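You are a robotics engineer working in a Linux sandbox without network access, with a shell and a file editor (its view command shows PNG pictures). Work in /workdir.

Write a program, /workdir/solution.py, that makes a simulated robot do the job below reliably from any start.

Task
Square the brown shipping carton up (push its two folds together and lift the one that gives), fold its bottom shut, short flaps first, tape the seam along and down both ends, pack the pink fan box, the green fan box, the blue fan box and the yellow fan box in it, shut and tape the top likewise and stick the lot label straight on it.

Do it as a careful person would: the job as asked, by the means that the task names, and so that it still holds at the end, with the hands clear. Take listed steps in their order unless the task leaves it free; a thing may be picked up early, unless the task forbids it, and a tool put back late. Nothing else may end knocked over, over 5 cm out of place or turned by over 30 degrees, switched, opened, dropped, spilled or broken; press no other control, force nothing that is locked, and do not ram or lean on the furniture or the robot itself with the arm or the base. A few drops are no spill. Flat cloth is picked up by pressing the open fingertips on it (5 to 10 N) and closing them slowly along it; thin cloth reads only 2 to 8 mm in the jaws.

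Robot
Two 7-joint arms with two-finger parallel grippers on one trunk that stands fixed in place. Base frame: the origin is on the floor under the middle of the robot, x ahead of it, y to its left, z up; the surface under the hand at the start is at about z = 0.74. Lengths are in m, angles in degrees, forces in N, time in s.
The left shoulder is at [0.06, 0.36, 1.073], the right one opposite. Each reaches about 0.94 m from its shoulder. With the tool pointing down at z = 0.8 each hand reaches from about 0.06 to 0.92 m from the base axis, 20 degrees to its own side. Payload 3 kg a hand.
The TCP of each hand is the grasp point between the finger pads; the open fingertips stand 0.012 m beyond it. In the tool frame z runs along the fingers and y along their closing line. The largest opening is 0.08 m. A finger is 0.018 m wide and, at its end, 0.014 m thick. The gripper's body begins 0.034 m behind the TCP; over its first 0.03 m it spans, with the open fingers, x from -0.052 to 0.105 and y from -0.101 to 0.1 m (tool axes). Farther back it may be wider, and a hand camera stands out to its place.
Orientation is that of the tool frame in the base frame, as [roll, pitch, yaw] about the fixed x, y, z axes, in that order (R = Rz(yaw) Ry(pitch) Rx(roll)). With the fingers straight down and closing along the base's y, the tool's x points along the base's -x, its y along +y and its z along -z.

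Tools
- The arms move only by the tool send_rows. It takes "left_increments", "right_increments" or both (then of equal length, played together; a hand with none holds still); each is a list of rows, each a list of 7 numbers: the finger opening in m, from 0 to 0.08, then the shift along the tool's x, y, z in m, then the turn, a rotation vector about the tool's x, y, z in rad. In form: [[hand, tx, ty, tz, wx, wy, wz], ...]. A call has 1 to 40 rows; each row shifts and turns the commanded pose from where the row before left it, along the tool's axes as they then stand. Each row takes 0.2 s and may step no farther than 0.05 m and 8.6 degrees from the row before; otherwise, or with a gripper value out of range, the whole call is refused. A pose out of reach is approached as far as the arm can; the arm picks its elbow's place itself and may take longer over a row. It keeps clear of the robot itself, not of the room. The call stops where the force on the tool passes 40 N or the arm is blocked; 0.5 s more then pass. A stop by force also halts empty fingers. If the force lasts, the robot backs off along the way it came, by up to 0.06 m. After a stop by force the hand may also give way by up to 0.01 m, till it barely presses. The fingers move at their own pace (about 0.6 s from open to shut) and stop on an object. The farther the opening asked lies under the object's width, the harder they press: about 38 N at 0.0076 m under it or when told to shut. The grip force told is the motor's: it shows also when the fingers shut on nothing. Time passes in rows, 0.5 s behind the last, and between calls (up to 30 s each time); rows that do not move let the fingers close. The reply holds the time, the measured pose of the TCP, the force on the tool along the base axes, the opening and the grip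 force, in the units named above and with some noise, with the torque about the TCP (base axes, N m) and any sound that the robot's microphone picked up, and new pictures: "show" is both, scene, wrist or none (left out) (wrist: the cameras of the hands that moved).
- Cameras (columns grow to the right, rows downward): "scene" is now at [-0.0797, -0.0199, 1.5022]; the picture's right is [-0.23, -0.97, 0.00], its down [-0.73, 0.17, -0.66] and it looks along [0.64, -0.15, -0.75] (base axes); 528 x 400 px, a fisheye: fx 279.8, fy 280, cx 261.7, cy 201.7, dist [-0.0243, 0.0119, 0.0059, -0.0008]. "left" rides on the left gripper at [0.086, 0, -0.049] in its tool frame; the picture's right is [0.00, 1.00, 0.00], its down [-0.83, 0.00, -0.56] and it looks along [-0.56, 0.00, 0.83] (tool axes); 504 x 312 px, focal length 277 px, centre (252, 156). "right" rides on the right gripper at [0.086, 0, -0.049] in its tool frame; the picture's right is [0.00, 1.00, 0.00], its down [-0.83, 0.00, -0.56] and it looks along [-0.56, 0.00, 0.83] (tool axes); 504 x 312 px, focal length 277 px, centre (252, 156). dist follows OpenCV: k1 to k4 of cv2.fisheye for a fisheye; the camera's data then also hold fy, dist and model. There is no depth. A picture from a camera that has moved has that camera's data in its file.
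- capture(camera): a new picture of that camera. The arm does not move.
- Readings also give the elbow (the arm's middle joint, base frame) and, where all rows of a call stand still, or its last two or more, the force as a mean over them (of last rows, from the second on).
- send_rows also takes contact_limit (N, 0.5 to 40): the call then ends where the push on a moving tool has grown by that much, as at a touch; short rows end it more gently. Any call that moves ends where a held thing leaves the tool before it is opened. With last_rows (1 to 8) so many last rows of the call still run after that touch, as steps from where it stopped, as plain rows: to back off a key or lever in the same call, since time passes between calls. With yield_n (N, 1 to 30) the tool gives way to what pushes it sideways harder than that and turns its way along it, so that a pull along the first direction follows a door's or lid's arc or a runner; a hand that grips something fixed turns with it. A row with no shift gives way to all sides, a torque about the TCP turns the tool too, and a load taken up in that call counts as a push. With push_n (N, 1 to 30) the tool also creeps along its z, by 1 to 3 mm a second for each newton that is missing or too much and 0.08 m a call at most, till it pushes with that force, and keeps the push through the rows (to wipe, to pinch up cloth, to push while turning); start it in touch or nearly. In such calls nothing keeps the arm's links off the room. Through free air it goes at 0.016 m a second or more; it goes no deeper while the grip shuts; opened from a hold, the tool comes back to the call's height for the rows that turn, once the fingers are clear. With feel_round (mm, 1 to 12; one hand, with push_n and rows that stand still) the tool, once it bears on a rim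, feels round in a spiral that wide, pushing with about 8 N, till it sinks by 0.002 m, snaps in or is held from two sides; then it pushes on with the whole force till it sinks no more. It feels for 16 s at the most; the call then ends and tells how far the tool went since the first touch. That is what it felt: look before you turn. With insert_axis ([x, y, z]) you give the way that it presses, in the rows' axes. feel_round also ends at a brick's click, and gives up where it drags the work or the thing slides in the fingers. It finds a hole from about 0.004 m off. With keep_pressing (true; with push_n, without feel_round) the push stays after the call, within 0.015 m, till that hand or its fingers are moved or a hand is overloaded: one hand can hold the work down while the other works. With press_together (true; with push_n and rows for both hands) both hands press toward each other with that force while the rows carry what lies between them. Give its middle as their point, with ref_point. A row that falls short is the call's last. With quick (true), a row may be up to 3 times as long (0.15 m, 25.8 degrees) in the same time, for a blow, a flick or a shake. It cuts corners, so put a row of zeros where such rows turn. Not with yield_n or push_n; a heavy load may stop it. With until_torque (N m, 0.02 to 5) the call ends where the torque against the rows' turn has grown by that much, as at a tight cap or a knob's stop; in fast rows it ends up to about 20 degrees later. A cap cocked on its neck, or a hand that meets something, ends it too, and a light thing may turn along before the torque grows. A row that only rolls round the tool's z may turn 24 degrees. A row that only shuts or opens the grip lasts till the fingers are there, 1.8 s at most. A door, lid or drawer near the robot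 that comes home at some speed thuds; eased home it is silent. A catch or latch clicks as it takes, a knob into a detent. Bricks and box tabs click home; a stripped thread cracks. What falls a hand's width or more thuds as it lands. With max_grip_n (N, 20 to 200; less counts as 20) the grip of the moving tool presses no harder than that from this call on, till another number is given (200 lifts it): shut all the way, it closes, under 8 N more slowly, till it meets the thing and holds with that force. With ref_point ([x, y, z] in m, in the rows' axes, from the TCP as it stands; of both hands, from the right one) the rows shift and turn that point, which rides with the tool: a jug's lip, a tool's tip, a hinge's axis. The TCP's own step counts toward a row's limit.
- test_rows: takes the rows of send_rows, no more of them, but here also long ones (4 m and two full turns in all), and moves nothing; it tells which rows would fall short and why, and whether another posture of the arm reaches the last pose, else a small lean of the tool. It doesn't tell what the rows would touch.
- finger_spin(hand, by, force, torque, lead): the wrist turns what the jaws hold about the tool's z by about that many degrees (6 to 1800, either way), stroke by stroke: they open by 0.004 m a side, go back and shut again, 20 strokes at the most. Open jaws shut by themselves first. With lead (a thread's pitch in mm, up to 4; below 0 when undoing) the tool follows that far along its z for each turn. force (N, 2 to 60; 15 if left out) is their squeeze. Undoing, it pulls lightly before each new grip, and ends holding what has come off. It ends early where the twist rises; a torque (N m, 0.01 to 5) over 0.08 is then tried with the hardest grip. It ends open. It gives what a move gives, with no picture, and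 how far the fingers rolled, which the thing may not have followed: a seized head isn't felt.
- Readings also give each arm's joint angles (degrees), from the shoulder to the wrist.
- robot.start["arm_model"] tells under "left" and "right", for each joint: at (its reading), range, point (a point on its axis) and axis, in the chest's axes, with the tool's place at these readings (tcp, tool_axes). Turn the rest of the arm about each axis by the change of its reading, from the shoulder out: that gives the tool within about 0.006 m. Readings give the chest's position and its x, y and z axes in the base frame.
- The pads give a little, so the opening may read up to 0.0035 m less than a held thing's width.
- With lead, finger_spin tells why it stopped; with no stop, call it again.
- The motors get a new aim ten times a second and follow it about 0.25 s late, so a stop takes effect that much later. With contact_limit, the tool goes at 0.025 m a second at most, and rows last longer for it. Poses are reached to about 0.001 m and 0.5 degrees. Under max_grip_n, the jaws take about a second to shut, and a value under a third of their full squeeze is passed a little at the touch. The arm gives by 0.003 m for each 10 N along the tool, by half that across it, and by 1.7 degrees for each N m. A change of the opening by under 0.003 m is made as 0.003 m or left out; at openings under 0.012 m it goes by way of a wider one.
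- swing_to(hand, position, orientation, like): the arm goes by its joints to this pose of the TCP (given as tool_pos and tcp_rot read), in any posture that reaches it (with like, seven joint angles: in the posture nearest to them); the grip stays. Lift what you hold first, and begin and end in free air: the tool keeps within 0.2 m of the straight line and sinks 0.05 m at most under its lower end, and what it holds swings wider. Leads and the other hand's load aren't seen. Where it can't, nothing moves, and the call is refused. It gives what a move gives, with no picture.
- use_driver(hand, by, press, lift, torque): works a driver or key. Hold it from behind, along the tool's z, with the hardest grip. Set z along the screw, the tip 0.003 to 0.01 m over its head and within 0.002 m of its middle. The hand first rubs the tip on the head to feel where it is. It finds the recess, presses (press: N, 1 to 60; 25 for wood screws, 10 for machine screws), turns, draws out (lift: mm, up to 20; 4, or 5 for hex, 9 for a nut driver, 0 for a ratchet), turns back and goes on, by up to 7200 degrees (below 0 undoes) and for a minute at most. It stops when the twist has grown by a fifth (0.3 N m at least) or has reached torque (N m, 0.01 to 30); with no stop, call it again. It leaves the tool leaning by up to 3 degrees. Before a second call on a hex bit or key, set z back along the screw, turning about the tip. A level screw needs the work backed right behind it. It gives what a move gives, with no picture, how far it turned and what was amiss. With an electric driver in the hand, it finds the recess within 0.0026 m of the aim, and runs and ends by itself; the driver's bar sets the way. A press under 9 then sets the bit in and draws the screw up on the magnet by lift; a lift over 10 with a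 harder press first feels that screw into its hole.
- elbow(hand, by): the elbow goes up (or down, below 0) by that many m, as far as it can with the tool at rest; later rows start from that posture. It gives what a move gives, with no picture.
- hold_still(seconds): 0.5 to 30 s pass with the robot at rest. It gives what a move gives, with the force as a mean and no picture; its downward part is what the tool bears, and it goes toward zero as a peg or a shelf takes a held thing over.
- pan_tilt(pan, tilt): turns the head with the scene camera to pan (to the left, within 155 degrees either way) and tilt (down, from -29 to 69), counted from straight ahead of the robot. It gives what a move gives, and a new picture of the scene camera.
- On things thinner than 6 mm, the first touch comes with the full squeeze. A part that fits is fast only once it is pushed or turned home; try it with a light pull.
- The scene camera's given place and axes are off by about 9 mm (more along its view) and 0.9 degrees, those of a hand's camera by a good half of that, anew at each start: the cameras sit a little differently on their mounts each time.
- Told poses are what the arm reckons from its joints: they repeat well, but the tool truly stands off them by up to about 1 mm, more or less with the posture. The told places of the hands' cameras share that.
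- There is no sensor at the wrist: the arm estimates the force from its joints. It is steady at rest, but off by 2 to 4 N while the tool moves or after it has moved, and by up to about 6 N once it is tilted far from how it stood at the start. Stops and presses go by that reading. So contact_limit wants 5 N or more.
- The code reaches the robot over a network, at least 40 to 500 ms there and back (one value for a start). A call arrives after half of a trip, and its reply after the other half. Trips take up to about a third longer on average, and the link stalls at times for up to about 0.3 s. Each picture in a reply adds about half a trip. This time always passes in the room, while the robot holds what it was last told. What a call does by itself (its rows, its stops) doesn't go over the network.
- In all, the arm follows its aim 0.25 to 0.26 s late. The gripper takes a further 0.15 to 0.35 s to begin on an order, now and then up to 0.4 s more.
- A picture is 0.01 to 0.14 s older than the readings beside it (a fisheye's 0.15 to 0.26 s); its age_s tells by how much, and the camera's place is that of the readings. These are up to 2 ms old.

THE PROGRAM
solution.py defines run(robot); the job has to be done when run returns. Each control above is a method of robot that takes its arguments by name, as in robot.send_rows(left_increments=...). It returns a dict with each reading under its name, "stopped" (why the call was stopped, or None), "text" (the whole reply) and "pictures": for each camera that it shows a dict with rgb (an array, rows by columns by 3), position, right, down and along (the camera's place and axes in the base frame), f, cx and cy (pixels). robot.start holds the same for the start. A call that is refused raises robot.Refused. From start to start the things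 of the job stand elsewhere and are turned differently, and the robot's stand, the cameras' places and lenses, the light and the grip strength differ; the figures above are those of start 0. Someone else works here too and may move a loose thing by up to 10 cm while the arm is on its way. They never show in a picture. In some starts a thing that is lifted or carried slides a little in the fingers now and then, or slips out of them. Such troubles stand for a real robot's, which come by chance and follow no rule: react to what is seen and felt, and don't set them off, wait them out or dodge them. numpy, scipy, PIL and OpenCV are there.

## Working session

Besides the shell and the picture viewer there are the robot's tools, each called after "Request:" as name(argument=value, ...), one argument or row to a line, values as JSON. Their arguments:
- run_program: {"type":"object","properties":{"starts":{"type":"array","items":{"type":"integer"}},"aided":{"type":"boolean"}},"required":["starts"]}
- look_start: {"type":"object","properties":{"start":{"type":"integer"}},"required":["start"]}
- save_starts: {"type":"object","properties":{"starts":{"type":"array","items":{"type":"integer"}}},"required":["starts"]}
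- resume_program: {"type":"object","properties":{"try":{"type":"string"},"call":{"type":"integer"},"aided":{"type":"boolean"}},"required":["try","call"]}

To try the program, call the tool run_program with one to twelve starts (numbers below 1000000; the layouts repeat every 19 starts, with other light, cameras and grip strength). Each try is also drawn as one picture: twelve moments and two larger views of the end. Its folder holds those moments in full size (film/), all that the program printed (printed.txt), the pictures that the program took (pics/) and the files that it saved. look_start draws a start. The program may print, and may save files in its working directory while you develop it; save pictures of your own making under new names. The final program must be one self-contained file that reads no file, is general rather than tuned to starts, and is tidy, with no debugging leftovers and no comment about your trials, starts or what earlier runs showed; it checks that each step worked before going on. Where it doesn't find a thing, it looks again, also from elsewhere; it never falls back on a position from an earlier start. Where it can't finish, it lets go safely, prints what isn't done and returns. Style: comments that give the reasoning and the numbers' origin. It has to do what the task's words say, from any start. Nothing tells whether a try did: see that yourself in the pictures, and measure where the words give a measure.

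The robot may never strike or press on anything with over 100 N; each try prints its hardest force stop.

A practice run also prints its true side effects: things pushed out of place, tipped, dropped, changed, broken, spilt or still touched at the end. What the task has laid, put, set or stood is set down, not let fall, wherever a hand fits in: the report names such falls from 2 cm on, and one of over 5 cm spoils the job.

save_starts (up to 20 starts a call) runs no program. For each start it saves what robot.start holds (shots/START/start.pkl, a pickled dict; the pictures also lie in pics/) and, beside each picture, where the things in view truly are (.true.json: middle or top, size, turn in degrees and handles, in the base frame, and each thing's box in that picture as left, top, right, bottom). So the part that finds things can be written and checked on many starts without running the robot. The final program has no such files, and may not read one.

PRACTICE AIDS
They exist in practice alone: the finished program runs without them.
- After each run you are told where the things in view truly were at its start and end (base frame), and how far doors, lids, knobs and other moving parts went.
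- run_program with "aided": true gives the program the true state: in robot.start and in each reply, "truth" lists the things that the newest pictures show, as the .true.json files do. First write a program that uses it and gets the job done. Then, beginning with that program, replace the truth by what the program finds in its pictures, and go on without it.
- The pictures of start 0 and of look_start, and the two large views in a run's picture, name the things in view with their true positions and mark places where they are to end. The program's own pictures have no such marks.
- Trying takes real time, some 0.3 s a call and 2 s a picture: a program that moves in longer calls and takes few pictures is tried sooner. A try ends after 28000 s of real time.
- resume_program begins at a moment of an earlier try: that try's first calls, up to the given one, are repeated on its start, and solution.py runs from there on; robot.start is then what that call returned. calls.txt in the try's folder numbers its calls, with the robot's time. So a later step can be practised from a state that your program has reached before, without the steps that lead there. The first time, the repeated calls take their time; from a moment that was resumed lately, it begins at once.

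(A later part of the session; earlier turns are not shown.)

```bash
cd /workdir && sed -n 1,450p src/g_job.py
```

```text
# ---------------------------------------------------------------- the job

OPEN, FOLDED, SHUT = (0, 0, 0, 0), (88, 50, 88, 50), (90, 90, 90, 90)
# For each box in turn: the end it goes to, where it is set down, and where its inner side is then pushed to.
PLACES = ((-1, 0.027, 0.07), (1, 0.027, 0.07), (-1, 0.027, 0.024), (1, 0.022, None))
# Each hand sees its half of the table from three sides: the point looked at, and the headings.
VIEWS = {"left": ((0.54, 0.08, TABLE), (-170, -80, 30)), "right": ((0.54, -0.35, TABLE), (170, 80, -30))}


def apart(spot, other):
    """How far two spots differ; a turn counts as the way of a point 0.1 out."""
    return np.linalg.norm((spot - other)[:2]) + 0.1 * abs(math.radians(wrap(spot[2] - other[2])))


def aligned(spot, like):
    """The spot of a thing that looks the same from both ends, with the heading nearer to that of another."""
    return np.append(spot[:2], like[2] + wrap(spot[2] - like[2], 180))


def within_reach(hand, pose):
    """A pose in free air, moved towards the shoulder or away from it till the arm reaches it at ease."""
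    inward = heading(bearing(SHOULDER[hand] - pose.position)) * np.sign(math.dist(SHOULDER[hand][:2], pose.position[:2]) - 0.38)
    poses = [pose.moved(inward * distance) for distance in np.arange(0, 0.25, 0.02)]
    return next((near for near in poses if posture(hand, near.position, near.R)[1] >= MARGIN), pose)


def joints_for(hand, pose, wrist=None):
    """The best posture for a pose, or the one whose last joint is nearest to an angle."""
    options = [joints for joints, _ in postures(hand, *pose[:2]) or postures(hand, *within_reach(hand, pose)[:2])]
    if not options:
        raise Trouble(f"the {hand} arm cannot reach {pose.position.round(2)}")
    return options[0] if wrist is None else min(options, key=lambda joints: abs(joints[6] - wrist))


def both(make, *keys):
    """The two hands' paths through the poses `make(side, *key)`."""
    return {hand: [make(side, *key) for key in keys] for hand, side in SIDE.items()}


def found(thing, share=0.5):
    """A rightly placed shape finds edges under 0.7 to 1 of its outline, a wrong one under far less."""
    return thing.match > share and thing.evidence >= 12


class Job:
    def __init__(self, robot):
        self.rig = Rig(robot)
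        self.table = self.carton = self.gun = self.label = self.leaflet = self.work = None  # spots
        self.boxes, self.offered = {}, None  # the spots of the fan boxes on the table, and the last one taken to the carton
        self.stance, self.skew, self.flaps = None, 0, OPEN  # the flat carton has no stance
        self.pictures = []  # those of the latest look
        self.gun_home, self.gun_out, self.hold = None, False, NOMINAL_HOLD  # it is out from being lifted till it is back home
        self.label_on = "feeder"  # then "hand", then "carton"
        self.put_back = None  # how to get rid of what a hand holds, should trouble come

    # ------------------------------------------------------------ getting about

    def swing(self, **goals):
        """Swings each hand to its (pose, posture). One that finds no way tries again when the other has moved or parked."""
        rig = self.rig
        for hand in [hand for hand, goal in goals.items() if not rig.swing(hand, *goal)]:
            for idle in set(HANDS) - set(goals):
                if rig.aim[idle].position[2] > CLEAR_Z - 0.01 and rig.opening(idle) > 0.07:
                    rig.swing(idle, PARK[idle], joints_for(idle, PARK[idle]))
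            if not rig.swing(hand, *goals[hand]):
                raise Trouble(f"the {hand} arm finds no way to {goals[hand][0].position.round(2)}")

    def glide(self, step=0.04, **poses):
        """Straight through free air; an arm that winds itself up to a joint's end while still far off swings the rest."""
        try:
            self.rig.move(**poses, step=step)
        except FellShort:
            self.swing(**{hand: (pose, joints_for(hand, pose)) for hand, pose in poses.items()
                          if math.dist(pose.position, self.rig.aim[hand].position) > 0.04})

    def rise(self, *hands, to=CLEAR_Z):
        low = {hand: within_reach(hand, self.rig.aim[hand].raised(to)) for hand in hands if self.rig.aim[hand].position[2] < to - 0.005}
        if low:
            self.glide(**low)

    def fly(self, over=CLEAR_Z, wrist=None, **paths):
        """Up to a height, through free air and down to the start of each hand's path, and along it."""
        self.rise(*paths, to=over)
        starts = {hand: path if isinstance(path, Pose) else path[0] for hand, path in paths.items()}
        self.swing(**{hand: (within_reach(hand, pose.raised(max(over, pose.position[2]))), joints_for(hand, pose, wrist))
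                      for hand, pose in starts.items()})
        self.rig.move(**paths)

    def carry(self, hand, pose, over=CLEAR_Z):
        """Takes what a hand holds to a pose, level with it or higher, and turning the way that the wrist's last joint allows."""
        rig = self.rig
        height = max(pose.position[2], rig.aim[hand].position[2])
        start, above = (within_reach(hand, end.raised(height)).opened(0) for end in (rig.aim[hand], pose))
        rig.move(**{hand: start}, step=0.02)
        change = joints_for(hand, pose) - rig.joints(hand)
        middle = between(start, above, 0.5)._replace(R=rot(Z, SIDE[hand] * (change[6] - change[0] - change[2]) / 2) @ start.R)
        try:
            rig.move(**{hand: [middle, above, pose.opened(0)]}, step=0.03)
        except FellShort:
            self.fly(**{hand: pose.opened(0)}, over=over)

    def park(self, *hands):
        away = {hand: PARK[hand] for hand in hands if np.linalg.norm(self.rig.aim[hand].position - PARK[hand].position) > 0.005}
        if away:
            self.fly(**away)

    def let_go(self):
        """After trouble the hands draw back along their fingers, put back what they hold and go to their parking places."""
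        rig = self.rig
        for hand in HANDS:
            with contextlib.suppress(Trouble):
                pose = rig.aim[hand] = rig.pose(hand).opened(rig.aim[hand].opening)
                if pose.position[2] < CLEAR_Z - 0.005:
                    rig.move(**{hand: pose.moved(Z * 0.01 - pose.R[:, 2] * 0.03)}, step=0.01, loose=True)
        if self.put_back:
            with contextlib.suppress(Dropped):
                self.put_back()
            self.put_back = None
        for hand in HANDS:
            with contextlib.suppress(Trouble):
                self.park(hand)

    # ------------------------------------------------------------ looking

    def outlooks(self, views=VIEWS):
        """Pictures of the table from one place after another, for as long as they are asked for."""
        self.park(*HANDS)
        yield self.rig.picture("scene")
        for hand, (target, yaws) in views.items():
            for yaw in yaws:
                self.fly(**{hand: within_reach(hand, gaze(np.array(target), yaw, 0.48))})
                yield self.rig.picture(hand)
            self.park(hand)

    def locate(self, what, finder, pictures=()):
        """Searches the whole table for a thing, in the given pictures and then in new ones."""
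        for picture in itertools.chain(pictures, self.outlooks()):
            with contextlib.suppress(Trouble):
                thing = finder(picture, self.table)
                fit([thing], [picture])
                if found(thing):
                    self.park(*HANDS)
                    return thing
        raise Trouble(f"{what} was not found")

    def locate_box(self, colour, pictures=()):
        """Of a box's two headings, the one nearer to ahead suits the wrist's last joint."""
        box = self.locate(f"the {colour} fan box", partial(find_box, colour), pictures)
        box.values[2] = wrap(box.values[2] + 10, 180) - 10
        return box

    def refit(self, thing, *cameras, steps=(0.02, 0.02, 10), variants=((),)):
        """Fits a thing to new pictures. Someone may have moved it by 0.1 m, so the search starts all round."""
        self.pictures = [self.rig.picture(name) for name in cameras]
        shifts = (0, -0.04, 0.04, -0.08, 0.08)
        guesses = [(*shifted(thing.spot, along, left), *more) for along in shifts for left in shifts for more in variants]
        search(thing, self.pictures, guesses, steps)
        fit([thing], self.pictures)
        return found(thing)

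    def still_there(self, thing, *cameras):
        """From close up a camera sees so little of a thing that a search would slide along it, so it is only fitted."""
        fit([thing], [self.rig.picture(name) for name in cameras], (0.01, 0.005, 0.003))
        return found(thing)

    def survey(self):
        """Finds everything, and learns how the cameras sit on their mounts from seeing it all from many sides."""
        self.rig.call("pan_tilt", pan=-12, tilt=48)
        pictures = list(self.outlooks())
        self.table = find_table(pictures[0])
        carton = self.locate("the flat carton", find_flat_carton, pictures)
        gun, label = self.locate("the tape gun", find_gun, pictures), self.locate("the label", find_label, pictures)
        boxes = [self.locate_box(colour, pictures) for colour in BOX_COLOURS]
        if crease_side(carton.spot, pictures[:1]) < 0:
            carton.values[2] += 180
        fit([carton, gun, label, *boxes], pictures, (0.03, 0.02, 0.008, 0.004), list(self.rig.cameras.values()))
        self.table = find_table(pictures[0])
        leaflet = find_leaflet(pictures[0], self.table)
        fit([leaflet], pictures[:1])
        self.carton, self.gun, self.label, self.leaflet = carton.spot, gun.spot, label.spot, leaflet.spot
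        self.carton[2] = 85 + wrap(self.carton[2] - 85)
        self.boxes, self.gun_home = {box.colour: box.spot for box in boxes}, self.gun

    def carton_shape(self):
        if self.stance is None:
            return lying("card", FLAT_CARTON, self.carton)
        return made_up(self.stance, self.carton, self.flaps, self.skew)

    def measure(self):
        """Looks at the carton with the head and from beyond both ends, and takes its spot, skew and flaps from that."""
        flat = self.stance is None
        for turn in (0, -30, 30):
            carton = self.carton_shape()
            seen_as = (*self.carton[:2], (85 if flat else self.carton[2]) + turn)
            views = {hand: within_reach(hand, watching(side, seen_as, 0.8 if flat else 0.87)) for hand, side in SIDE.items()}
            self.fly(left=views["left"].opened(0 if self.label_on == "hand" else 0.08), right=views["right"])
            steps = (0.02, 0.02, 10) if flat else (0.02, 0.02, 10, 0 if self.stance.shut else 8, 20, 20, 20, 20)
            skews = [(skew,) for skew in (0, 25, 50, 70, 85)] if self.stance == TUBE else [()]  # it may have sunk back
            if self.refit(carton, "scene", *HANDS, steps=steps, variants=skews):
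                break
        else:
            if not flat:
                raise Trouble("the carton does not stand as it should")
            carton = self.locate("the flat carton", find_flat_carton)
        self.carton = aligned(carton.spot, self.carton)
        if not flat:
            self.skew, self.flaps = carton.values[3], np.minimum(carton.values[4:], 90)

    def confirm(self):
        """A last look before the hands touch the carton."""
        carton = self.carton_shape()
        carton.spread[3:] = 1
        if not (self.refit(carton, "scene") or self.refit(carton, "scene", *HANDS)) or apart(carton.spot, self.carton) > 0.02:
            raise Trouble("the carton is not where it was")

    # ------------------------------------------------------------ making room

    def fixed_blocks(self):
        """What has to stay where it is."""
        return feeder_blocks(self.label) + leaflet_blocks(self.leaflet) + ([] if self.gun_out else gun_blocks(self.gun))

    def blocks_around(self, colour=None):
        """All that lies on the table but one box."""
        others = [box_block(spot) for other, spot in self.boxes.items() if other != colour]
        return self.fixed_blocks() + others + [carton_block(self.carton, self.stance, self.carton_shape().quads()[..., 2].max())]

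    def pick_box(self, colour, choose):
        """Grips a fan box as `choose(spot)` says, looking at it from above and again just before the fingers go round it."""
        rig = self.rig
        for _ in range(6):
            grip = choose(self.boxes[colour])
            self.fly(left=on_box(self.boxes[colour], grip).raised(0.9))
            for z, look in ((0.9, self.refit), (0.815, self.still_there)):
                spot = self.boxes[colour]
                rig.move(left=[on_box(spot, grip).raised(rig.aim["left"].position[2]), on_box(spot, grip).raised(z)])
                box = lying(colour, FAN_BOX, spot)
                seen = look(box, "left", "scene")
                self.boxes[colour] = aligned((box if seen else self.locate_box(colour)).spot, spot)
                if not seen or apart(self.boxes[colour], spot) > 0.012:
                    break
            else:
                pose = on_box(self.boxes[colour], grip)
                with contextlib.suppress(Touched):
                    rig.move(left=[pose.raised(0.81), pose], step=0.005, contact_limit=10)
                    if 0.033 < rig.grip("left", 0, 20) < 0.049:  # the box is 0.045 wide, or 0.038 on its side
                        self.put_back = partial(self.return_box, self.boxes[colour], grip)
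                        return grip
                    rig.grip("left", pose.opening)
        raise Trouble(f"the {colour} fan box could not be picked up")

    def carry_box(self, pose):
        rig = self.rig
        if rig.aim["left"].position[2] < 0.87:
            rig.move(left=rig.aim["left"].raised(0.87), step=0.02)
        self.carry("left", pose)
        if rig.opening("left") < 0.03:
            raise Dropped("the box has slipped out")

    def set_box_down(self, spot, grip):
        pose = on_box(spot, grip)
        self.carry_box(pose.raised(0.87))
        self.rig.move(left=pose.opened(0).raised(0.83))
        with contextlib.suppress(Touched):  # a box that has slid in the fingers meets the table sooner
            self.rig.move(left=pose.opened(0), step=0.005, contact_limit=8)
        self.rig.grip("left", pose.opening)
        self.put_back = None
        self.rise("left")

    def return_box(self, spot, grip):
        """From anywhere, the carton included."""
        if self.rig.opening("left") > 0.03:
            self.rise("left", to=1.0)
            self.set_box_down(spot, grip)

    def slide_box(self, colour):
        """Draws a box out of a tight place with a fingertip on its top."""
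        pose, shift = plan_slide(self.boxes[colour], self.table, self.blocks_around(colour))
        self.fly(left=[pose.raised(0.9), pose.moved(Z * 0.02)])
        self.rig.move(left=[pose, pose.moved(shift), pose.moved(shift + Z * 0.02)], step=0.005)

    def move_box(self, colour, taken):
        """Works towards a box lying clear of the spheres `taken`, where it is easy to pick up for packing."""
        blocks, goals = self.blocks_around(colour), []

        def choose(spot):
            grip = plan_grip(spot, OTHER_GRIPS, blocks)
            goals.append(plan_box_place(spot, grip, taken, self.table, blocks))
            return grip

        try:
            grip = self.pick_box(colour, choose)
            self.set_box_down(goals[-1], grip)
        except NoRoom:
            self.slide_box(colour)
        except Dropped:  # it is then looked for with the others
            self.put_back = None

    def locate_boxes(self):
        self.park(*HANDS)
        scene = self.rig.picture("scene")
        self.boxes = {colour: self.locate_box(colour, [scene]).spot for colour in self.boxes}

    def clear_away(self, *uses):
        """Moves the boxes that are in the way of some uses of space, beginning with the outermost."""
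        taken = np.concatenate([filled(use)[0] for use in uses])
        for _ in range(9):
            self.locate_boxes()
            in_the_way = [colour for colour, spot in self.boxes.items() if gap(taken, [box_block(spot)]) < ROOM]
            if not in_the_way:
                return
            self.move_box(max(in_the_way, key=lambda colour: self.boxes[colour][1]), taken)
        raise Trouble("the fan boxes could not be cleared away")

    def drag(self, goal, top, offset=(0, 0)):
        """Slides the carton to a spot, with both hands pressing on it down to a height."""
        def hands(*shares, z=top):
            return {hand: [dragging(self.carton, goal, share, z, offset)[hand] for share in shares] for hand in HANDS}

        self.fly(**hands(0, z=top + 0.025))
        self.confirm()
        self.rig.move(**hands(0, z=top + 0.01), step=0.005)
        self.rig.move(**hands(0), step=0.002)
        self.rig.move(**hands(*np.linspace(0, 1, 2 + int(abs(goal[2] - self.carton[2]) / 5))[1:]), step=0.004)
        self.rig.move(**hands(1, z=top + 0.025), step=0.01)
        self.carton = goal
        self.measure()

    def make_room(self):
        """Chooses where to work, clears that of boxes and brings the flat carton to where it can be squared up."""
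        blocks = self.fixed_blocks()
        self.work = plan_work(self.table, self.label, blocks)
        for _ in range(12):  # the fingers slip on the card, so a drag may go only half of its way
            goal = plan_squaring(self.carton, self.work, self.table, blocks)
            uses = [*squaring_uses(goal, self.work), *work_uses(self.work)]
            if apart(goal, self.carton) < 0.008:
                return self.clear_away(*uses)
            way = plan_drag(self.carton, goal, self.table, blocks)
            # In a turn of more than 30 degrees the arms would meet, so the hands then take a new hold.
            goal = way[0] + (way[1] - way[0]) * 30 / max(30, abs(way[1][2] - way[0][2]))
            offset = plan_press(self.carton, goal, self.table, blocks)
            swept = [flat_rims(a + (b - a) * share) for a, b in zip(way, way[1:]) for share in np.linspace(0.2, 1, 5)]
            self.clear_away(*swept, *drag_uses(self.carton, goal, TABLE, offset), *uses)
            # The fingers are sent 0.003 to 0.007 into the card, which the arms' give makes 9 to 19 N.
            self.drag(goal, 0.7455, offset)
        raise Trouble("the flat carton could not be brought to a free place")

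    # ------------------------------------------------------------ squaring and turning

    def square_up(self):
        """The creases spring back by some 45 degrees, so the walls are bent to 135, or farther if that was too little."""
        if self.stance is None:
            self.make_room()
        bend = 135
        for _ in range(4):
            if self.stance and self.skew < 5:
                return
            self.raise_fold(bend)
            if self.skew < 20:
                bend = min(155, bend + self.skew)
        raise Trouble("the carton does not stay square")

    def raise_fold(self, bend):
        """Pushes the two folds together and lifts the right one, which gives; a leaning tube is taken up where it stands."""
        rig, start, flat = self.rig, 0, self.carton
        if self.stance:
            start = 90 - self.skew
            flat = shifted(self.carton, END_WALL / 2 * cosd(start) - lower_wall(RAISED))

        def folds(*keys):
            if not start:
                return both(raising, *[(flat, *key) for key in keys])
            # The left hand could not reach much farther, so now the lower wall stays put and the right fold swings round it.
            return {"left": [raising(1, flat, max(angle, RAISED), *rest) for angle, *rest in keys],
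                    "right": [raising(-1, shifted(flat, lower_wall(RAISED) - lower_wall(angle)), angle, *rest) for angle, *rest in keys]}

        self.fly(**folds((start, -0.014, 0.1), (start, -0.012, 0.025)))
        self.confirm()
        rig.move(**folds((start, -0.008)), step=0.005)
        self.carton, self.stance, self.skew = shifted(flat, lower_wall(RAISED)), TUBE, 0
        # 0.009 of squeeze from each side is about 23 N, enough to start the buckling; less holds the fold later.
        rig.move(**folds((start, np.interp(start, (10, 25, 76), (0.009, 0.004, 0)))), step=0.002)
        way = ((4, 0.009), (10, 0.009), (15, 0.006), (25, 0.004), (40, 0.003), (50, 0.002), (60, 0.002), (RAISED, 0.002),
               (76, 0), (82, 0), (90, 0), (102, 0))
        rig.move(**folds(*[key for key in way if key[0] > start]), step=0.004)
        rig.move(left=[raising(1, flat, 102, -out, up) for out, up in ((0.02, 0.01), (0.05, 0.1), (0.13, 0.25))], step=0.02)
        rig.move(right=[leaning_over(flat, a) for a in np.linspace(102, bend, 6)], step=0.005)
        rig.wait(6)
        rig.move(right=[leaning_over(flat, a, 0.1775) for a in np.linspace(bend, 90, 6)] + [leaning_over(flat, 80, 0.2145)], step=0.006)
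        self.measure()

    def at_ends(self, point, roll, tilt, *keys):
        """Both hands' paths at the carton's end walls, through pairs of a height and a distance from the middle."""
        return both(at_end, *[(np.append(point[:2], z), self.carton[2], roll, half, tilt) for z, half in keys])

    def clasp(self, point, roll, tilt):
        """Takes the carton between the hands. Each is sent 0.006 into its end wall, which the arms' give makes about 13 N."""
        rig, hands = self.rig, partial(self.at_ends, point, roll, tilt)
        self.fly(**hands((CLEAR_Z, 0.19), (TURN_Z, 0.15), (point[2], 0.14)))
        self.confirm()
        rig.move(**hands((point[2], 0.131)), step=0.005)
        free = rig.force("left") - rig.force("right")
        rig.move(**hands((point[2], CLASPED)), step=0.003)
        if (rig.force("left") - rig.force("right") - free) @ heading(self.carton[2]) / 2 < 6:
            raise Trouble("the hands did not feel the carton between them")

    def unclasp(self, point, tilt):
        self.rig.move(**self.at_ends(point, 0, tilt, (point[2], 0.13)), step=0.004)
        self.rig.move(**self.at_ends(point, 0, tilt, (point[2], 0.145), (1.0, 0.16)))
        self.rig.move(**self.at_ends(point, 0, 30, (CLEAR_Z, 0.2)))
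        self.measure()

    def turn(self, turn):
        """Turns the carton's near side up, and sets it down at the work spot."""
        if self.stance == turn.after:
            return
        rig, start, goal = self.rig, self.carton, landing(turn, self.work)
        self.clear_away(*turn_uses(turn, start, goal, turn.tilt), *work_uses(self.work))
        first, last = turn_grips(turn, start, goal)
        self.clasp(first, -90, 6)
        rig.move(**both(at_end, (first + Z * 0.02, start[2], -90, CLASPED)), step=0.01)
        turning = [(np.append((first + (last - first) * share)[:2], TURN_Z), start[2] + (goal[2] - start[2]) * share,
                    90 * share - 90, CLASPED) for share in np.linspace(0, 1, 19)]
        try:
            rig.move(**both(at_end, *turning, (last + Z * 0.035, goal[2], 0, CLASPED)), step=0.02)
        except Trouble:  # it is set down as it stood before the hands let go
            rig.move(**both(at_end, turning[0], (first, start[2], -90, CLASPED)), step=0.01)
            raise
        rig.move(**both(at_end, *[(last + Z * 0.035 * (1 - share), goal[2], 0, CLASPED, 6 + (turn.tilt - 6) * min(1, share * 1.15))
                                  for share in np.linspace(0, 1, 13)[1:]]), step=0.003)
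        self.carton, self.stance, self.flaps = goal, turn.after, OPEN
        self.unclasp(last, turn.tilt)

    def carry_carton(self, goal, tilt=25):
        start, height = self.carton, self.stance.height + CARRY_UP
        self.clasp(axes(start, height)[0], 0, tilt)
        for spot, lift, step in ((start, 0.03, 0.008), (goal, 0.03, 0.008), (goal, 0, 0.003)):  # it sags by half of the lift
            self.rig.move(**both(at_end, (axes(spot, height + lift)[0], spot[2], 0, CLASPED, tilt)), step=step, turn=2)
        self.carton = goal
        self.unclasp(axes(goal, height)[0], tilt)

    def fetch(self):
        """The arms have room to work on the carton only near the work spot, so one that has strayed is carried back."""
        if apart(self.carton, self.work) > 0.025:
            self.carry_carton(self.work)

    # ------------------------------------------------------------ flaps

    def fold_short_flaps(self):
```

```bash
cd /workdir && sed -n 450,960p src/g_job.py
```

```text
    def fold_short_flaps(self):
        """A flap springs back by about 49 degrees, so each is held at 136, deep in the empty carton."""
        def keys(*pairs):
            return both(on_short_flap, *[(self.carton, *pair) for pair in pairs])

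        self.fetch()
        self.fly(**keys((-0.02, 0.17), (-0.015, 0.1)))
        self.confirm()
        self.rig.move(**keys((-0.015, 0.07), (0, 0.07), (0.025, 0.063), (0.045, 0.048), (0.057, 0.025), (0.06, 0.002)), step=0.008)
        deep = (0.06, -0.03), (0.05, -0.033), (0.042, -0.036), (0.036, -0.038)
        self.rig.move(**keys(*deep), step=0.004)
        self.rig.wait(12)
        self.rig.move(**keys(*deep[-2::-1], (0.06, 0.01)), step=0.006)
        self.rig.move(**keys((0.06, 0.06), (0.03, 0.15)))
        self.flaps = (85, 0, 85, 0)
        self.measure()
        if min(self.flaps[::2]) < 40:  # between the upright long flaps a lying one shows little of its angle
            raise Trouble("a short flap has not stayed down")

    def long_flap_path(self, side, *keys):
        return [on_long_flap(side, self.carton, self.stance, *key) for key in keys]

    def reach_long_flaps(self, angles):
        """Each hand comes from its own end. The right one goes on to its flap, and the left one's way there is given.

        The right arm swings that last piece too: rows would turn its wrist's bulge towards the left hand.
        """
        self.fetch()
        poses = {hand: on_long_flap(SIDE[hand], self.carton, self.stance, angle, off=0.02) for hand, angle in zip(HANDS, angles)}
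        self.fly(**{hand: pose.moved(Z * 0.16 + heading(self.carton[2]) * 0.12 * SIDE[hand]) for hand, pose in poses.items()})
        self.fly(right=poses["right"], over=poses["right"].position[2] + 0.16)
        return [poses["left"].moved(Z * 0.1), poses["left"]]

    def release_long_flaps(self):
        """After a while under the fingers the flaps stay at about 50 degrees, low enough for one hand to press both."""
        self.rig.wait(10)
        _, e, f = axes(self.carton)
        self.rig.move(**{hand: [self.rig.aim[hand].moved(Z * 0.1 - f * 0.03 * side + e * out * side) for out in (0, 0.12)]
                         for hand, side in SIDE.items()}, step=0.015)
        self.flaps = FOLDED
        self.measure()
        if min(self.flaps[::2]) < 60 or min(self.flaps[1::2]) < 40:
            raise Trouble("the flaps have not stayed folded")

    def fold_long_flaps(self):
        self.rig.move(left=self.reach_long_flaps((0, 0)))
        keys = [(angle,) for angle in range(0, 61, 10)] + [(angle, 0.047) for angle in (66, 75, 84)]
        self.rig.move(**{hand: self.long_flap_path(side, *keys) for hand, side in SIDE.items()}, step=0.008)
        self.release_long_flaps()

    def fold_short_top_flaps(self):
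        """The boxes leave no room to overbend the short flaps. So one finger of each hand holds its short flap down
        while the other draws the far long flap over both; that flap then keeps them down.
        """
        rig = self.rig

        def corners(*keys):
            return both(at_corner, *[(self.carton, *key) for key in keys])

        self.fetch()
        self.fly(**corners((-0.08, 0.2, 0.023, -25), (-0.03, 0.1, 0.023, -25), (-0.015, 0.05, 0.023, -25)))
        self.confirm()
        short = (0, 0.05), (0.02, 0.045), (0.024, 0.03), (0.024, 0.01), (0.024, -0.008)
        rig.move(**corners(*[(*pair, 0.023, -25) for pair in short]), step=0.005)
        rig.move(**corners(*[(0.024, -0.008, 0.023, -25 - 18 * min(1, 2 * share), 0.08 - 0.06 * share)
                             for share in np.linspace(0, 1, 16)[1:]]), loose=True)
        # The far finger, 0.034 from the near one's back, now stays put on its flap while the near one slips out.
        height, across = 0.034 * sind(43) - 0.008, 0.034 * cosd(43) + 0.023
        rig.move(**corners(*[(0.024, height, across, -43 + 36 * min(1, 1.6 * share), 0.02 + 0.044 * share, True)
                             for share in np.linspace(0, 1, 13)[1:]]), loose=True)
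        rig.move(**corners((0.024, 0.004, across - 0.003, -7, 0.064, True)), step=0.003, loose=True)
        rig.wait(6)
        away = (0.024, 0.03, 0.055), (0, 0.08, 0.06), (-0.05, 0.15, 0.05), (-0.08, 0.22, 0.05)
        rig.move(**corners(*[(*key, -7, 0.064, True) for key in away]), step=0.01, loose=True)
        self.flaps = (88, 0, 88, 49)
        self.measure()
        if min(self.flaps[::2]) < 60 or self.flaps[3] < 35:
            raise Trouble("the short flaps have not stayed down")

    def fold_long_top_flaps(self):
        """The right hand presses the far flap home and so holds the carton against the push on the near one."""
        rig, descent = self.rig, self.reach_long_flaps((0, 30))
        rig.move(right=self.long_flap_path(-1, (35,), (50,), (60,), (66, 0.05), (75, 0.05), (85, 0.05), (90, 0.05, -0.006)), step=0.008)
        rig.move(left=descent)
        keys = [(angle,) for angle in range(0, 61, 10)] + [(angle, 0.047) for angle in (66, 75, 86)]
        rig.move(left=self.long_flap_path(1, *keys), step=0.008)
        self.release_long_flaps()

    # ------------------------------------------------------------ tape

    def sight_gun(self):
        """Brings the open fingers over the gun's handle, looking on the way down, and tells if the gun has stayed put."""
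        rig = self.rig
        self.fly(right=pivoting(self.gun, NOMINAL_HOLD, 0).opened(0.05).raised(0.92))
        for z, look in ((0.92, self.refit), (0.815, self.still_there)):
            spot = self.gun
            pose = pivoting(spot, NOMINAL_HOLD, 0).opened(0.05)
            rig.move(right=[pose.raised(rig.aim["right"].position[2]), pose.raised(z)])
            gun = lying("gun", GUN + Z * GUN_Z, spot)
            seen = look(gun, "right", "scene")
            self.gun = (gun if seen else self.locate("the tape gun", find_gun)).spot
            if not seen or apart(self.gun, spot) > 0.012:
                return False
        return True

    def take_gun(self, way):
        """Grips the handle loosely, lets the gun swing nose down in the jaws along a way, grips it hard and tells if it has it."""
        rig, first = self.rig, way[0].opened(0.05)
        with contextlib.suppress(Touched, Dropped):
            rig.move(right=[first.moved(-0.04 * first.R[:, 2]), first], step=0.005, contact_limit=10)
            if 0.016 < rig.grip("right", 0, 20) < 0.028:  # the handle is 0.022 wide
                self.gun_out, self.hold, self.put_back = True, NOMINAL_HOLD, self.withdraw_gun
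                rig.move(right=way[1:], step=0.012)
                if rig.grip("right", 0) > 0.016:
                    rig.move(right=rig.aim["right"].moved(Z * 0.05), step=0.015)
                    return True
        self.put_back = None
        rig.grip("right", 0.05)
        return False

    def pick_gun(self):
        """Takes the gun from its place. It fails once the gun has slipped out."""
        self.park("right")
        for _ in range(5):
            if not self.sight_gun():
                continue
            if not self.gun_out and apart(self.gun, self.gun_home) > 0.04:  # someone has given it a new place
                self.gun_home = self.gun
            if self.take_gun([pivoting(self.gun, NOMINAL_HOLD, pitch) for pitch in np.linspace(0, NOMINAL_HOLD[0], 16)]):
                return
            if self.gun_out:
                raise Dropped("the tape gun has slipped out")
        raise Trouble("the tape gun could not be picked up")

    def shove_gun(self, gun):
        rig, (pose, shift) = self.rig, plan_shove(gun, self.table, self.blocks_around())
        self.fly(right=pose.moved(Z * 0.06))
        with contextlib.suppress(Touched):
            rig.move(right=pose, step=0.005, contact_limit=10)
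            rig.move(right=pose.moved(shift), step=0.005, contact_limit=15)
        rig.move(right=rig.aim["right"].moved(-0.015 * unit(shift)), step=0.005)

    def lay_gun_over(self, gun):
        """Lifts a gun that stands on edge by its roll, and lets it down on its side near its place."""
        rig, (first, last) = self.rig, plan_laying_over(gun, self.gun_home, self.table, self.blocks_around())
        self.fly(right=first.moved(-0.08 * first.R[:, 2]))
        with contextlib.suppress(Touched):
            rig.move(right=first, step=0.005, contact_limit=10)
            if rig.grip("right", 0) > 0.04:  # the roll is 0.048 wide
                self.put_back = partial(self.let_gun_down, first.opened(0))
                return self.let_gun_down(last)
        rig.grip("right", 0.08)

    def let_gun_down(self, pose):
        rig = self.rig
        self.fly(right=pose.moved(Z * 0.06))
        with contextlib.suppress(Touched):
            rig.move(right=pose.moved(Z * -0.015), step=0.005, contact_limit=8)
        rig.grip("right", 0.08)
        self.put_back = None
        rig.move(right=rig.aim["right"].moved(-0.06 * pose.R[:, 2]), step=0.005, loose=True)

    def make_way(self, gun):
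        spot, tilt = plan_making_way(gun, self.carton, self.stance, self.table, self.fixed_blocks())
        passed = [rims(made_up(self.stance, self.carton + (spot - self.carton) * share).quads()) for share in (0.5, 1)]
        self.clear_away(*passed, *carrying_uses(spot, self.stance, tilt))
        self.carry_carton(spot, tilt)

    def free_gun(self, gun):
        """For a gun whose handle cannot be gripped as it lies: the first remedy that there is room for."""
        for remedy in (self.lay_gun_over, self.make_way) if on_edge(gun) else (self.make_way,):
            with contextlib.suppress(NoRoom):
                return remedy(gun)
        self.shove_gun(gun)

    def recover_gun(self):
        """Gets a gun that has slipped out back to about its place, and the right way up."""
        def look(views):
            return without_tape(list(self.outlooks(views)), self.carton, LEVELS[self.stance][2])

        for _ in range(8):
            pictures = look(VIEWS)
            part = find_gun_part(pictures, self.table)
            pictures += look({"left": (part, (70, -10, -90))} if part[1] > self.carton[1] else {"right": (part, (-70, 10, 90))})
            gun = find_fallen_gun(pictures, find_gun_part(pictures, self.table))
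            self.gun = np.append(gun.position[:2], bearing(gun.R[:, 0]))
            if gun.R[2, 2] > cosd(15) and apart(self.gun, self.gun_home) < 0.08:
                return
            try:
                way = plan_righting(gun, self.table, self.blocks_around())
            except NoRoom:
                with contextlib.suppress(Dropped):
                    self.free_gun(gun)
                self.put_back = None
                continue
            self.fly(right=way[0].opened(0.05).moved(-0.08 * way[0].R[:, 2]))
            if self.take_gun(way):
                beside = (gun.carrying(ROLLER) - axes(self.carton)[0]) @ heading(self.carton[2]) < -HALF_LENGTH - 0.06
                self.return_gun() if beside else self.withdraw_gun()
            if not self.gun_out:
                return
        raise Trouble("the tape gun could not be brought back")

    def measure_hold(self):
        """The gun may have slid in the jaws, so the left camera sees how it sits."""
        rig, (left, right) = self.rig, showing(self.work).values()
        self.carry("right", right, over=GUN_CLEAR_Z)
        self.fly(left=[watching(1, self.carton), within_reach("left", left)])
        gun, pictures = carried("gun", GUN, rig.pose("right"), gun_holding, self.hold, (6, 0.006, 0.004)), [rig.picture("left")]
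        rig.move(left=watching(1, self.carton))
        search(gun, pictures, [(self.hold[0] + turn, *self.hold[1:]) for turn in range(-20, 21, 5)], (3, 0.006, 0))
        fit([gun], pictures, (0.008, 0.005, 0.003))
        if not found(gun, 0.3):  # the tape and the roller are left out of its shape, and hide part of it from here
            raise Trouble("the tape gun does not sit in the hand as it should")
        self.hold = gun.values

    def return_gun(self):
        """Stands the gun on its nose at its place, lets it swing down flat in the loose jaws and sees how it lies."""
        rig, hold = self.rig, self.hold
        upright = pivoting(self.gun_home, hold, hold[0])
        self.carry("right", upright.moved(Z * 0.035), over=GUN_CLEAR_Z)
        with contextlib.suppress(Touched):  # a gun that has drooped meets the table sooner
            rig.move(right=upright.moved(Z * 0.002), step=0.004, contact_limit=10)
        rig.grip("right", 0, 20)
        rig.move(right=[pivoting(self.gun_home, hold, pitch) for pitch in np.linspace(hold[0], 0, 16)[1:]], step=0.012, loose=True)
        rig.grip("right", 0.05)
        self.put_back = None
        self.rise("right", to=0.92)
        gun = lying("gun", GUN + Z * GUN_Z, self.gun_home)
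        self.gun_out = not (self.refit(gun, "right", "scene") and apart(gun.spot, self.gun_home) < 0.03)
        self.gun = gun.spot
        self.rise("right")

    def withdraw_gun(self):
        """From anywhere: the gun goes home high up once the left hand is out of the way."""
        if self.rig.opening("right") > 0.016:
            self.rig.grip("right", 0)
            self.rise("right", to=GUN_CLEAR_Z)
            if self.rig.aim["left"].position[2] < 1.05:
                with contextlib.suppress(Trouble):
                    self.release_carton(0.08)  # flaps without tape spring up by 0.06
            self.return_gun()

    def follow_carton(self, *cameras):
        """The empty carton sways or slides under the hands, and the tape takes only within 0.012 of the seam."""
        carton = lying("card", SHUT_CARTON + Z * LEVELS[self.stance][2], self.carton)
        pictures = [self.rig.picture(name) for name in cameras]
        search(carton, pictures, [carton.values], (0.008, 0.008, 4))
        fit([carton], pictures, (0.01, 0.005, 0.003))
        if not found(carton, 0.35) or apart(carton.spot, self.carton) > 0.045:  # the gun hides much of it
            raise Trouble("the carton is not where it was")
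        self.carton = carton.spot

    def hold_carton(self, along):
        """The left hand presses the long flaps down with about 19 N.

        It first swings into a posture whose wrist bulges away from the gun. A swing sags, so that is done beside the carton,
        and far enough from the shoulder: an upper arm that passes through the upright winds its joints up.
        """
        holder = partial(holding, self.carton, self.stance, along)
        beside = holding(shifted(self.carton, 0, 0.13), self.stance, min(along, -0.04), 47, 0.025)
        self.fly(left=[beside, holder(47, 0.025)], over=TABLE, wrist=-175)
        self.rig.move(left=[*map(holder, (47, 54, 62, 70, 80, 90)), holder(90, -0.012)], step=0.004, turn=2)
        if self.rig.pose("left").position[2] > holder(90, 0.004).position[2]:
            raise Trouble("the long flaps do not lie flat")

    def release_carton(self, height=0.02):
        """Straight towards the robot at first, which keeps the hand's camera 0.02 from the gun."""
        lifted = self.rig.aim["left"].raised(LEVELS[self.stance][2] + 0.015 + height)
        self.rig.move(left=[lifted, lifted.moved(Z * 0.005 - axes(self.carton)[2] * 0.13)], step=0.02)
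        self.glide(left=standing_by(self.carton, self.stance), step=0.02)

    def start_strip(self, turn):
        """While the left hand holds the flaps and the carton, the roller climbs an end and comes down on the seam.

        The climb works the handle out of the jaws by up to 0.015, so the roller is lowered till tape is heard coming off.
        """
        rig, hold = self.rig, self.hold
        self.follow_carton(*HANDS)
        spot = shifted(self.carton, 0, 0, turn)
        rig.move(right=[rolling(spot, self.stance, hold, *key) for key in ((0.18, 0, -78), (0.17, -0.05, -83))], step=0.008)
        rig.move(right=up_the_end(spot, self.stance, hold, rig.readings["right_finger_force"]), step=0.003, turn=2)
        for slide in np.arange(0.017, -0.008, -0.003):
            self.hold = hold - np.array([0, slide, 0])
            rig.move(right=rolling(spot, self.stance, self.hold, 0.11, ON_SEAM, STEEP, 4), step=0.004)
            if "rip" in rig.readings["heard"]:
                return self.release_carton()
        self.hold = hold
        raise Trouble("the tape does not stick")

    def tape_from_left(self):
        """Up the left end and along the seam; lifting the gun then tears the tape on its blade."""
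        rig = self.rig
        rig.move(right=gun_approach(self.carton, self.stance, self.hold), step=0.03)
        rig.lift_elbow("right")
        self.hold_carton(-0.075)
        self.start_strip(0)
        self.follow_carton("right")
        gun, way = partial(rolling, self.carton, self.stance, self.hold), np.linspace((0.105, STEEP), (-0.115, -55), 10)
        rig.move(right=[gun(along, ON_SEAM, pitch, 5.8) for along, pitch in way], step=0.008)
        rig.move(right=gun(-0.17, 0.08, -55), step=0.008)
        self.flaps = SHUT

    def tape_from_right(self):
        """Up the right end and lapped over the first strip."""
        rig, turning = self.rig, gun_turning(self.work, self.hold)
        beside = rolling(shifted(self.carton, 0, 0, 180), self.stance, self.hold, 0.18, 0, -80)
        rig.move(right=turning, step=0.02)
        self.hold_carton(0.06)
        rig.move(right=beside, step=0.02)
        rig.lift_elbow("right")
        self.start_strip(180)
        gun = partial(rolling, shifted(self.carton, 0, 0, 180), self.stance, self.hold)
        rig.move(right=[gun(0.105, ON_SEAM, STEEP, 5.8), gun(0.08, ON_SEAM, STEEP, 5.8), gun(0.085, 0.1, STEEP)], step=0.008)
        rig.move(right=[gun(0.19, 0.06, -80), *turning[::-1]], step=0.02)

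    def tape(self):
        """Tapes till nothing is bare. The tape should run 0.06 down the ends; if after five goes it does not, 0.04 will do."""
        for leg in (0.06,) * 5 + (0.04,) * 3:
            if self.gun_out:
                self.recover_gun()
                self.measure()
            bare = bare_parts(self.carton, LEVELS[self.stance][2], leg, self.pictures)
            if not bare and not self.gun_out:
                return
            self.fetch()
            self.pick_gun()
            self.measure_hold()
            for strip, needed in ((self.tape_from_left, bare - {"right end"}), (self.tape_from_right, "right end" in bare)):
                if not needed:
                    continue
                if self.hold[1] < -0.139 or not 75 < self.hold[0] < 95:  # the handle, which ends at -0.152, has worked loose
                    break
                self.confirm()
                self.fly(left=standing_by(self.carton, self.stance))
                strip()
                self.measure_hold()
            self.return_gun()
            self.measure()
        raise Trouble("the tape does not stick")

    # ------------------------------------------------------------ packing

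    def packed(self):
        """The colours that the left hand sees inside the carton, from above it."""
        self.fly(left=inside(self.carton, 1.02, 0, opening=0.08))
        picture = self.rig.picture("left")
        floor = grid(self.carton, np.arange(-0.115, 0.116, 0.005), np.arange(-0.08, 0.081, 0.005), 0.785)
        # A box's top covers 230 of these points; print and shadows take up to half of them.
        return [colour for colour in BOX_COLOURS if picture.sample(picture.mask(colour) * picture.clear, floor).sum() > 40]

    def pack(self, colour):
        """The first two boxes go to the ends, the others between them."""
        for _ in range(7):
            if self.offered == colour and colour in self.packed():  # it may have got there in spite of trouble
                self.boxes.pop(colour, None)
                return self.measure()
            self.fetch()
            self.locate_boxes()
            try:
                grip = self.pick_box(colour, lambda spot: plan_grip(spot, PACKING_GRIPS, self.blocks_around(colour)))
                self.offered = colour
                self.lay_in(colour, grip, *PLACES[-len(self.boxes)])
            except NoRoom:
                self.move_box(colour, rims(self.carton_shape().quads()))
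            except Dropped:
                self.put_back = None
        raise Trouble(f"the {colour} fan box could not be packed")

    def lay_in(self, colour, grip, side, along, pushed_to):
        rig = self.rig

        def at(z, along, roll=0, opening=0.0, across=0.027):
            return inside(self.carton, z, side * along, across, side * roll, opening)

        self.carry_box(at(0.99, 0))
        box = carried(colour, FAN_BOX, rig.pose("left"), box_holding, (grip[1], grip[3], 0), (0.01, 0.005, 8))
        fit([box], [rig.picture("left")])
        # Box and hand share the 0.17 between the long walls only if it is held 0.009 to 0.045 beyond its middle.
        if found(box) and not (0.011 < box.values[0] < 0.043 and abs(box.values[2]) < 12):
            return self.put_back()
        # The hand's body is nearly as long as the carton, so it gets off the middle only by leaning.
        rig.move(left=[at(z, 0.014, 13) for z in (0.88, 0.84)], step=0.012)
        for along in (along, along - 0.006):  # a finger that lands on a packed box tries again nearer to the middle
            with contextlib.suppress(Touched):
                rig.move(left=[at(0.825, along, 13), at(0.783, along, 13)], step=0.005, contact_limit=10)
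            if rig.pose("left").position[2] < 0.798:
                break
        rig.move(left=rig.pose("left").opened(0))  # this takes the wrist off a flap that it may have come to rest on
        rig.grip("left", 0.058)
        self.put_back = None
        rig.move(left=[at(0.815, along - 0.005, 13, 0.058), at(0.83, 0, 0, 0.058)], step=0.008)
        if pushed_to:  # the fingers go down shut beside the box and push it by opening
            opening = min(0.08, 2 * pushed_to)
            first, last = along - 0.039, pushed_to - 0.014 - opening / 2
            rig.grip("left", 0)
            with contextlib.suppress(Touched):
                rig.move(left=[at(0.82, first), at(0.777, first, across=0.024)], step=0.005, contact_limit=10)
                shares = *np.linspace(0.1, 1, 10), 1, 1
                rig.move(left=[at(0.777, first + (last - first) * share, 0, opening * share, 0.024) for share in shares], loose=True)
            rig.move(left=at(0.8, last - 0.006, 0, opening - 0.01), step=0.01, loose=True)
        rig.move(left=at(1.0, 0, 0, None), step=0.03)

    # ------------------------------------------------------------ the label

    def sight_label(self):
        """Looks at the label from where the left hand is, and tells if it lies where it was thought to."""
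        spot, label = self.label, lying("white", LABEL, self.label)
        seen = self.refit(label, "left", "scene")
        self.label = aligned((label if seen else self.locate("the label", find_label)).spot, spot)
        return seen and apart(self.label, spot) < 0.012

    def peel_label(self):
        """Slides the carton aside if need be, pinches the label's loose end and peels it off the feeder."""
        rig = self.rig
        for _ in range(4):
            self.park("right")
            self.fly(left=gaze(np.append(self.label[:2], LABEL_Z), self.label[2], 0.34, 15))
            if not self.sight_label():
                continue
            goal = plan_labelling(self.carton, self.label, self.table, self.fixed_blocks())
            if goal is not self.carton:
                self.drag(goal, LEVELS[UPRIGHT][2] - 0.003)
            self.park("right")
            before = peeling(self.label, -0.035, 0.04)
            self.fly(left=[before.moved(Z * 0.12), before.moved(Z * 0.03)])
            if self.sight_label():
                break
        else:
            raise Trouble("the label does not stay in its place")
        rig.move(left=[peeling(self.label, pulled, 0.04) for pulled in (-0.035, 0)], step=0.005, contact_limit=16)
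        rig.grip("left", 0)
        rig.move(left=[peeling(self.label, pulled) for pulled in (0.02, 0.06, 0.115)], step=0.004)
        self.label_on = "hand"
        rig.move(left=rig.aim["left"].moved(Z * 0.06 - heading(self.label[2]) * 0.03), step=0.01)

    def lay_label(self):
        """The left hand lays the hanging end on and pays the label out; the right one holds that end down."""
        rig, lay, dab = self.rig, partial(laying, self.carton), partial(dabbing, self.carton)
        self.park("left")
        left_behind = lying("white", LABEL, self.label)
        fit([left_behind], [rig.picture("scene")])
        if found(left_behind):
            self.label_on = "feeder"
            raise Trouble("the label has stayed on the feeder")
        self.fly(left=lay(0, 0.181), right=dab(-0.1, 0.1))
        self.confirm()
        rig.move(left=lay(0, 0.096), step=0.02)
        # The fingertips stay 0.099, the label's free length, from where its end has come down.
        way = (-0.0105, 0.0874), (-0.001, 0.076), (0.007, 0.0655), (0.0145, 0.055), (0.021, 0.045), (0.026, 0.032), (0.031, 0.028)
        rig.move(left=[lay(*key) for key in way], step=0.004)
        rig.move(right=[dab(-0.08, 0.04), dab(-0.052, 0.012)], step=0.02)
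        rig.move(right=[dab(-0.052, -0.003), dab(-0.052, 0.005), dab(-0.03, 0.005), dab(-0.03, -0.003)], step=0.002)
        rig.grip("left", 0.014)
        self.label_on = "carton"
        rig.move(left=[lay(0.055, 0.028, 0.014), lay(0.09, 0.03, 0.014)], step=0.003)
        rig.move(left=lay(0.2, 0.15, 0.014))

    def stick_label(self):
        rig = self.rig
        if self.label_on == "feeder":
            self.peel_label()
        if self.label_on == "hand":
            self.lay_label()
        else:
            self.fly(right=dabbing(self.carton, -0.03, 0.03, 10))
        for along in (-0.01, 0.01, 0.03, 0.045):  # more upright now, so that the hand's camera clears the carton
            rig.move(right=[rig.aim["right"].moved(Z * 0.012), dabbing(self.carton, along, 0.009, 10)], step=0.008)
            rig.move(right=dabbing(self.carton, along, -0.003, 10), step=0.002)
        self.measure()
        label = lying("white", LABEL + Z * (LEVELS[UPRIGHT][2] - LABEL_Z), shifted(self.carton, 0, -LABEL_ACROSS))
        fit([label], self.pictures)
        if not found(label) or abs(label.spot[2] - self.carton[2]) > 5:
            raise Trouble("the label does not lie straight on the carton")

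    def attempt(self, step):
        """Does a step; after trouble the hands let go, the carton is looked at anew and the step is begun again."""
        for tries_left in (3, 2, 1, 0):
            try:
                if tries_left < 3 and self.carton is not None:
                    self.measure()
                return step()
            except Trouble as trouble:
                self.let_go()
                if not tries_left:
                    raise
                print(f"Trying again because {trouble}.")

    def steps(self):
        return [("look at the table", self.survey), ("square the carton up", self.square_up),
                ("stand it bottom up", partial(self.turn, TURNS[0])), ("fold the short bottom flaps", self.fold_short_flaps),
                ("fold the long bottom flaps", self.fold_long_flaps), ("tape the bottom", self.tape),
                ("lay it on its side", partial(self.turn, TURNS[1])), ("stand it upright", partial(self.turn, TURNS[2])),
                *[(f"pack the {colour} fan box", partial(self.pack, colour)) for colour in BOX_COLOURS],
                ("fold the short top flaps", self.fold_short_top_flaps), ("fold the long top flaps", self.fold_long_top_flaps),
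                ("tape the top", self.tape), ("stick the label on", self.stick_label),
                ("clear the hands", partial(self.park, *HANDS))]


def run(robot):
    job = Job(robot)
    steps = job.steps()
    for i, (_, step) in enumerate(steps):
        try:
            job.attempt(step)
        except Trouble as trouble:
            print(f"Stopped because {trouble}. Not done: " + "; ".join(name for name, _ in steps[i:]) + ".")
            return
```

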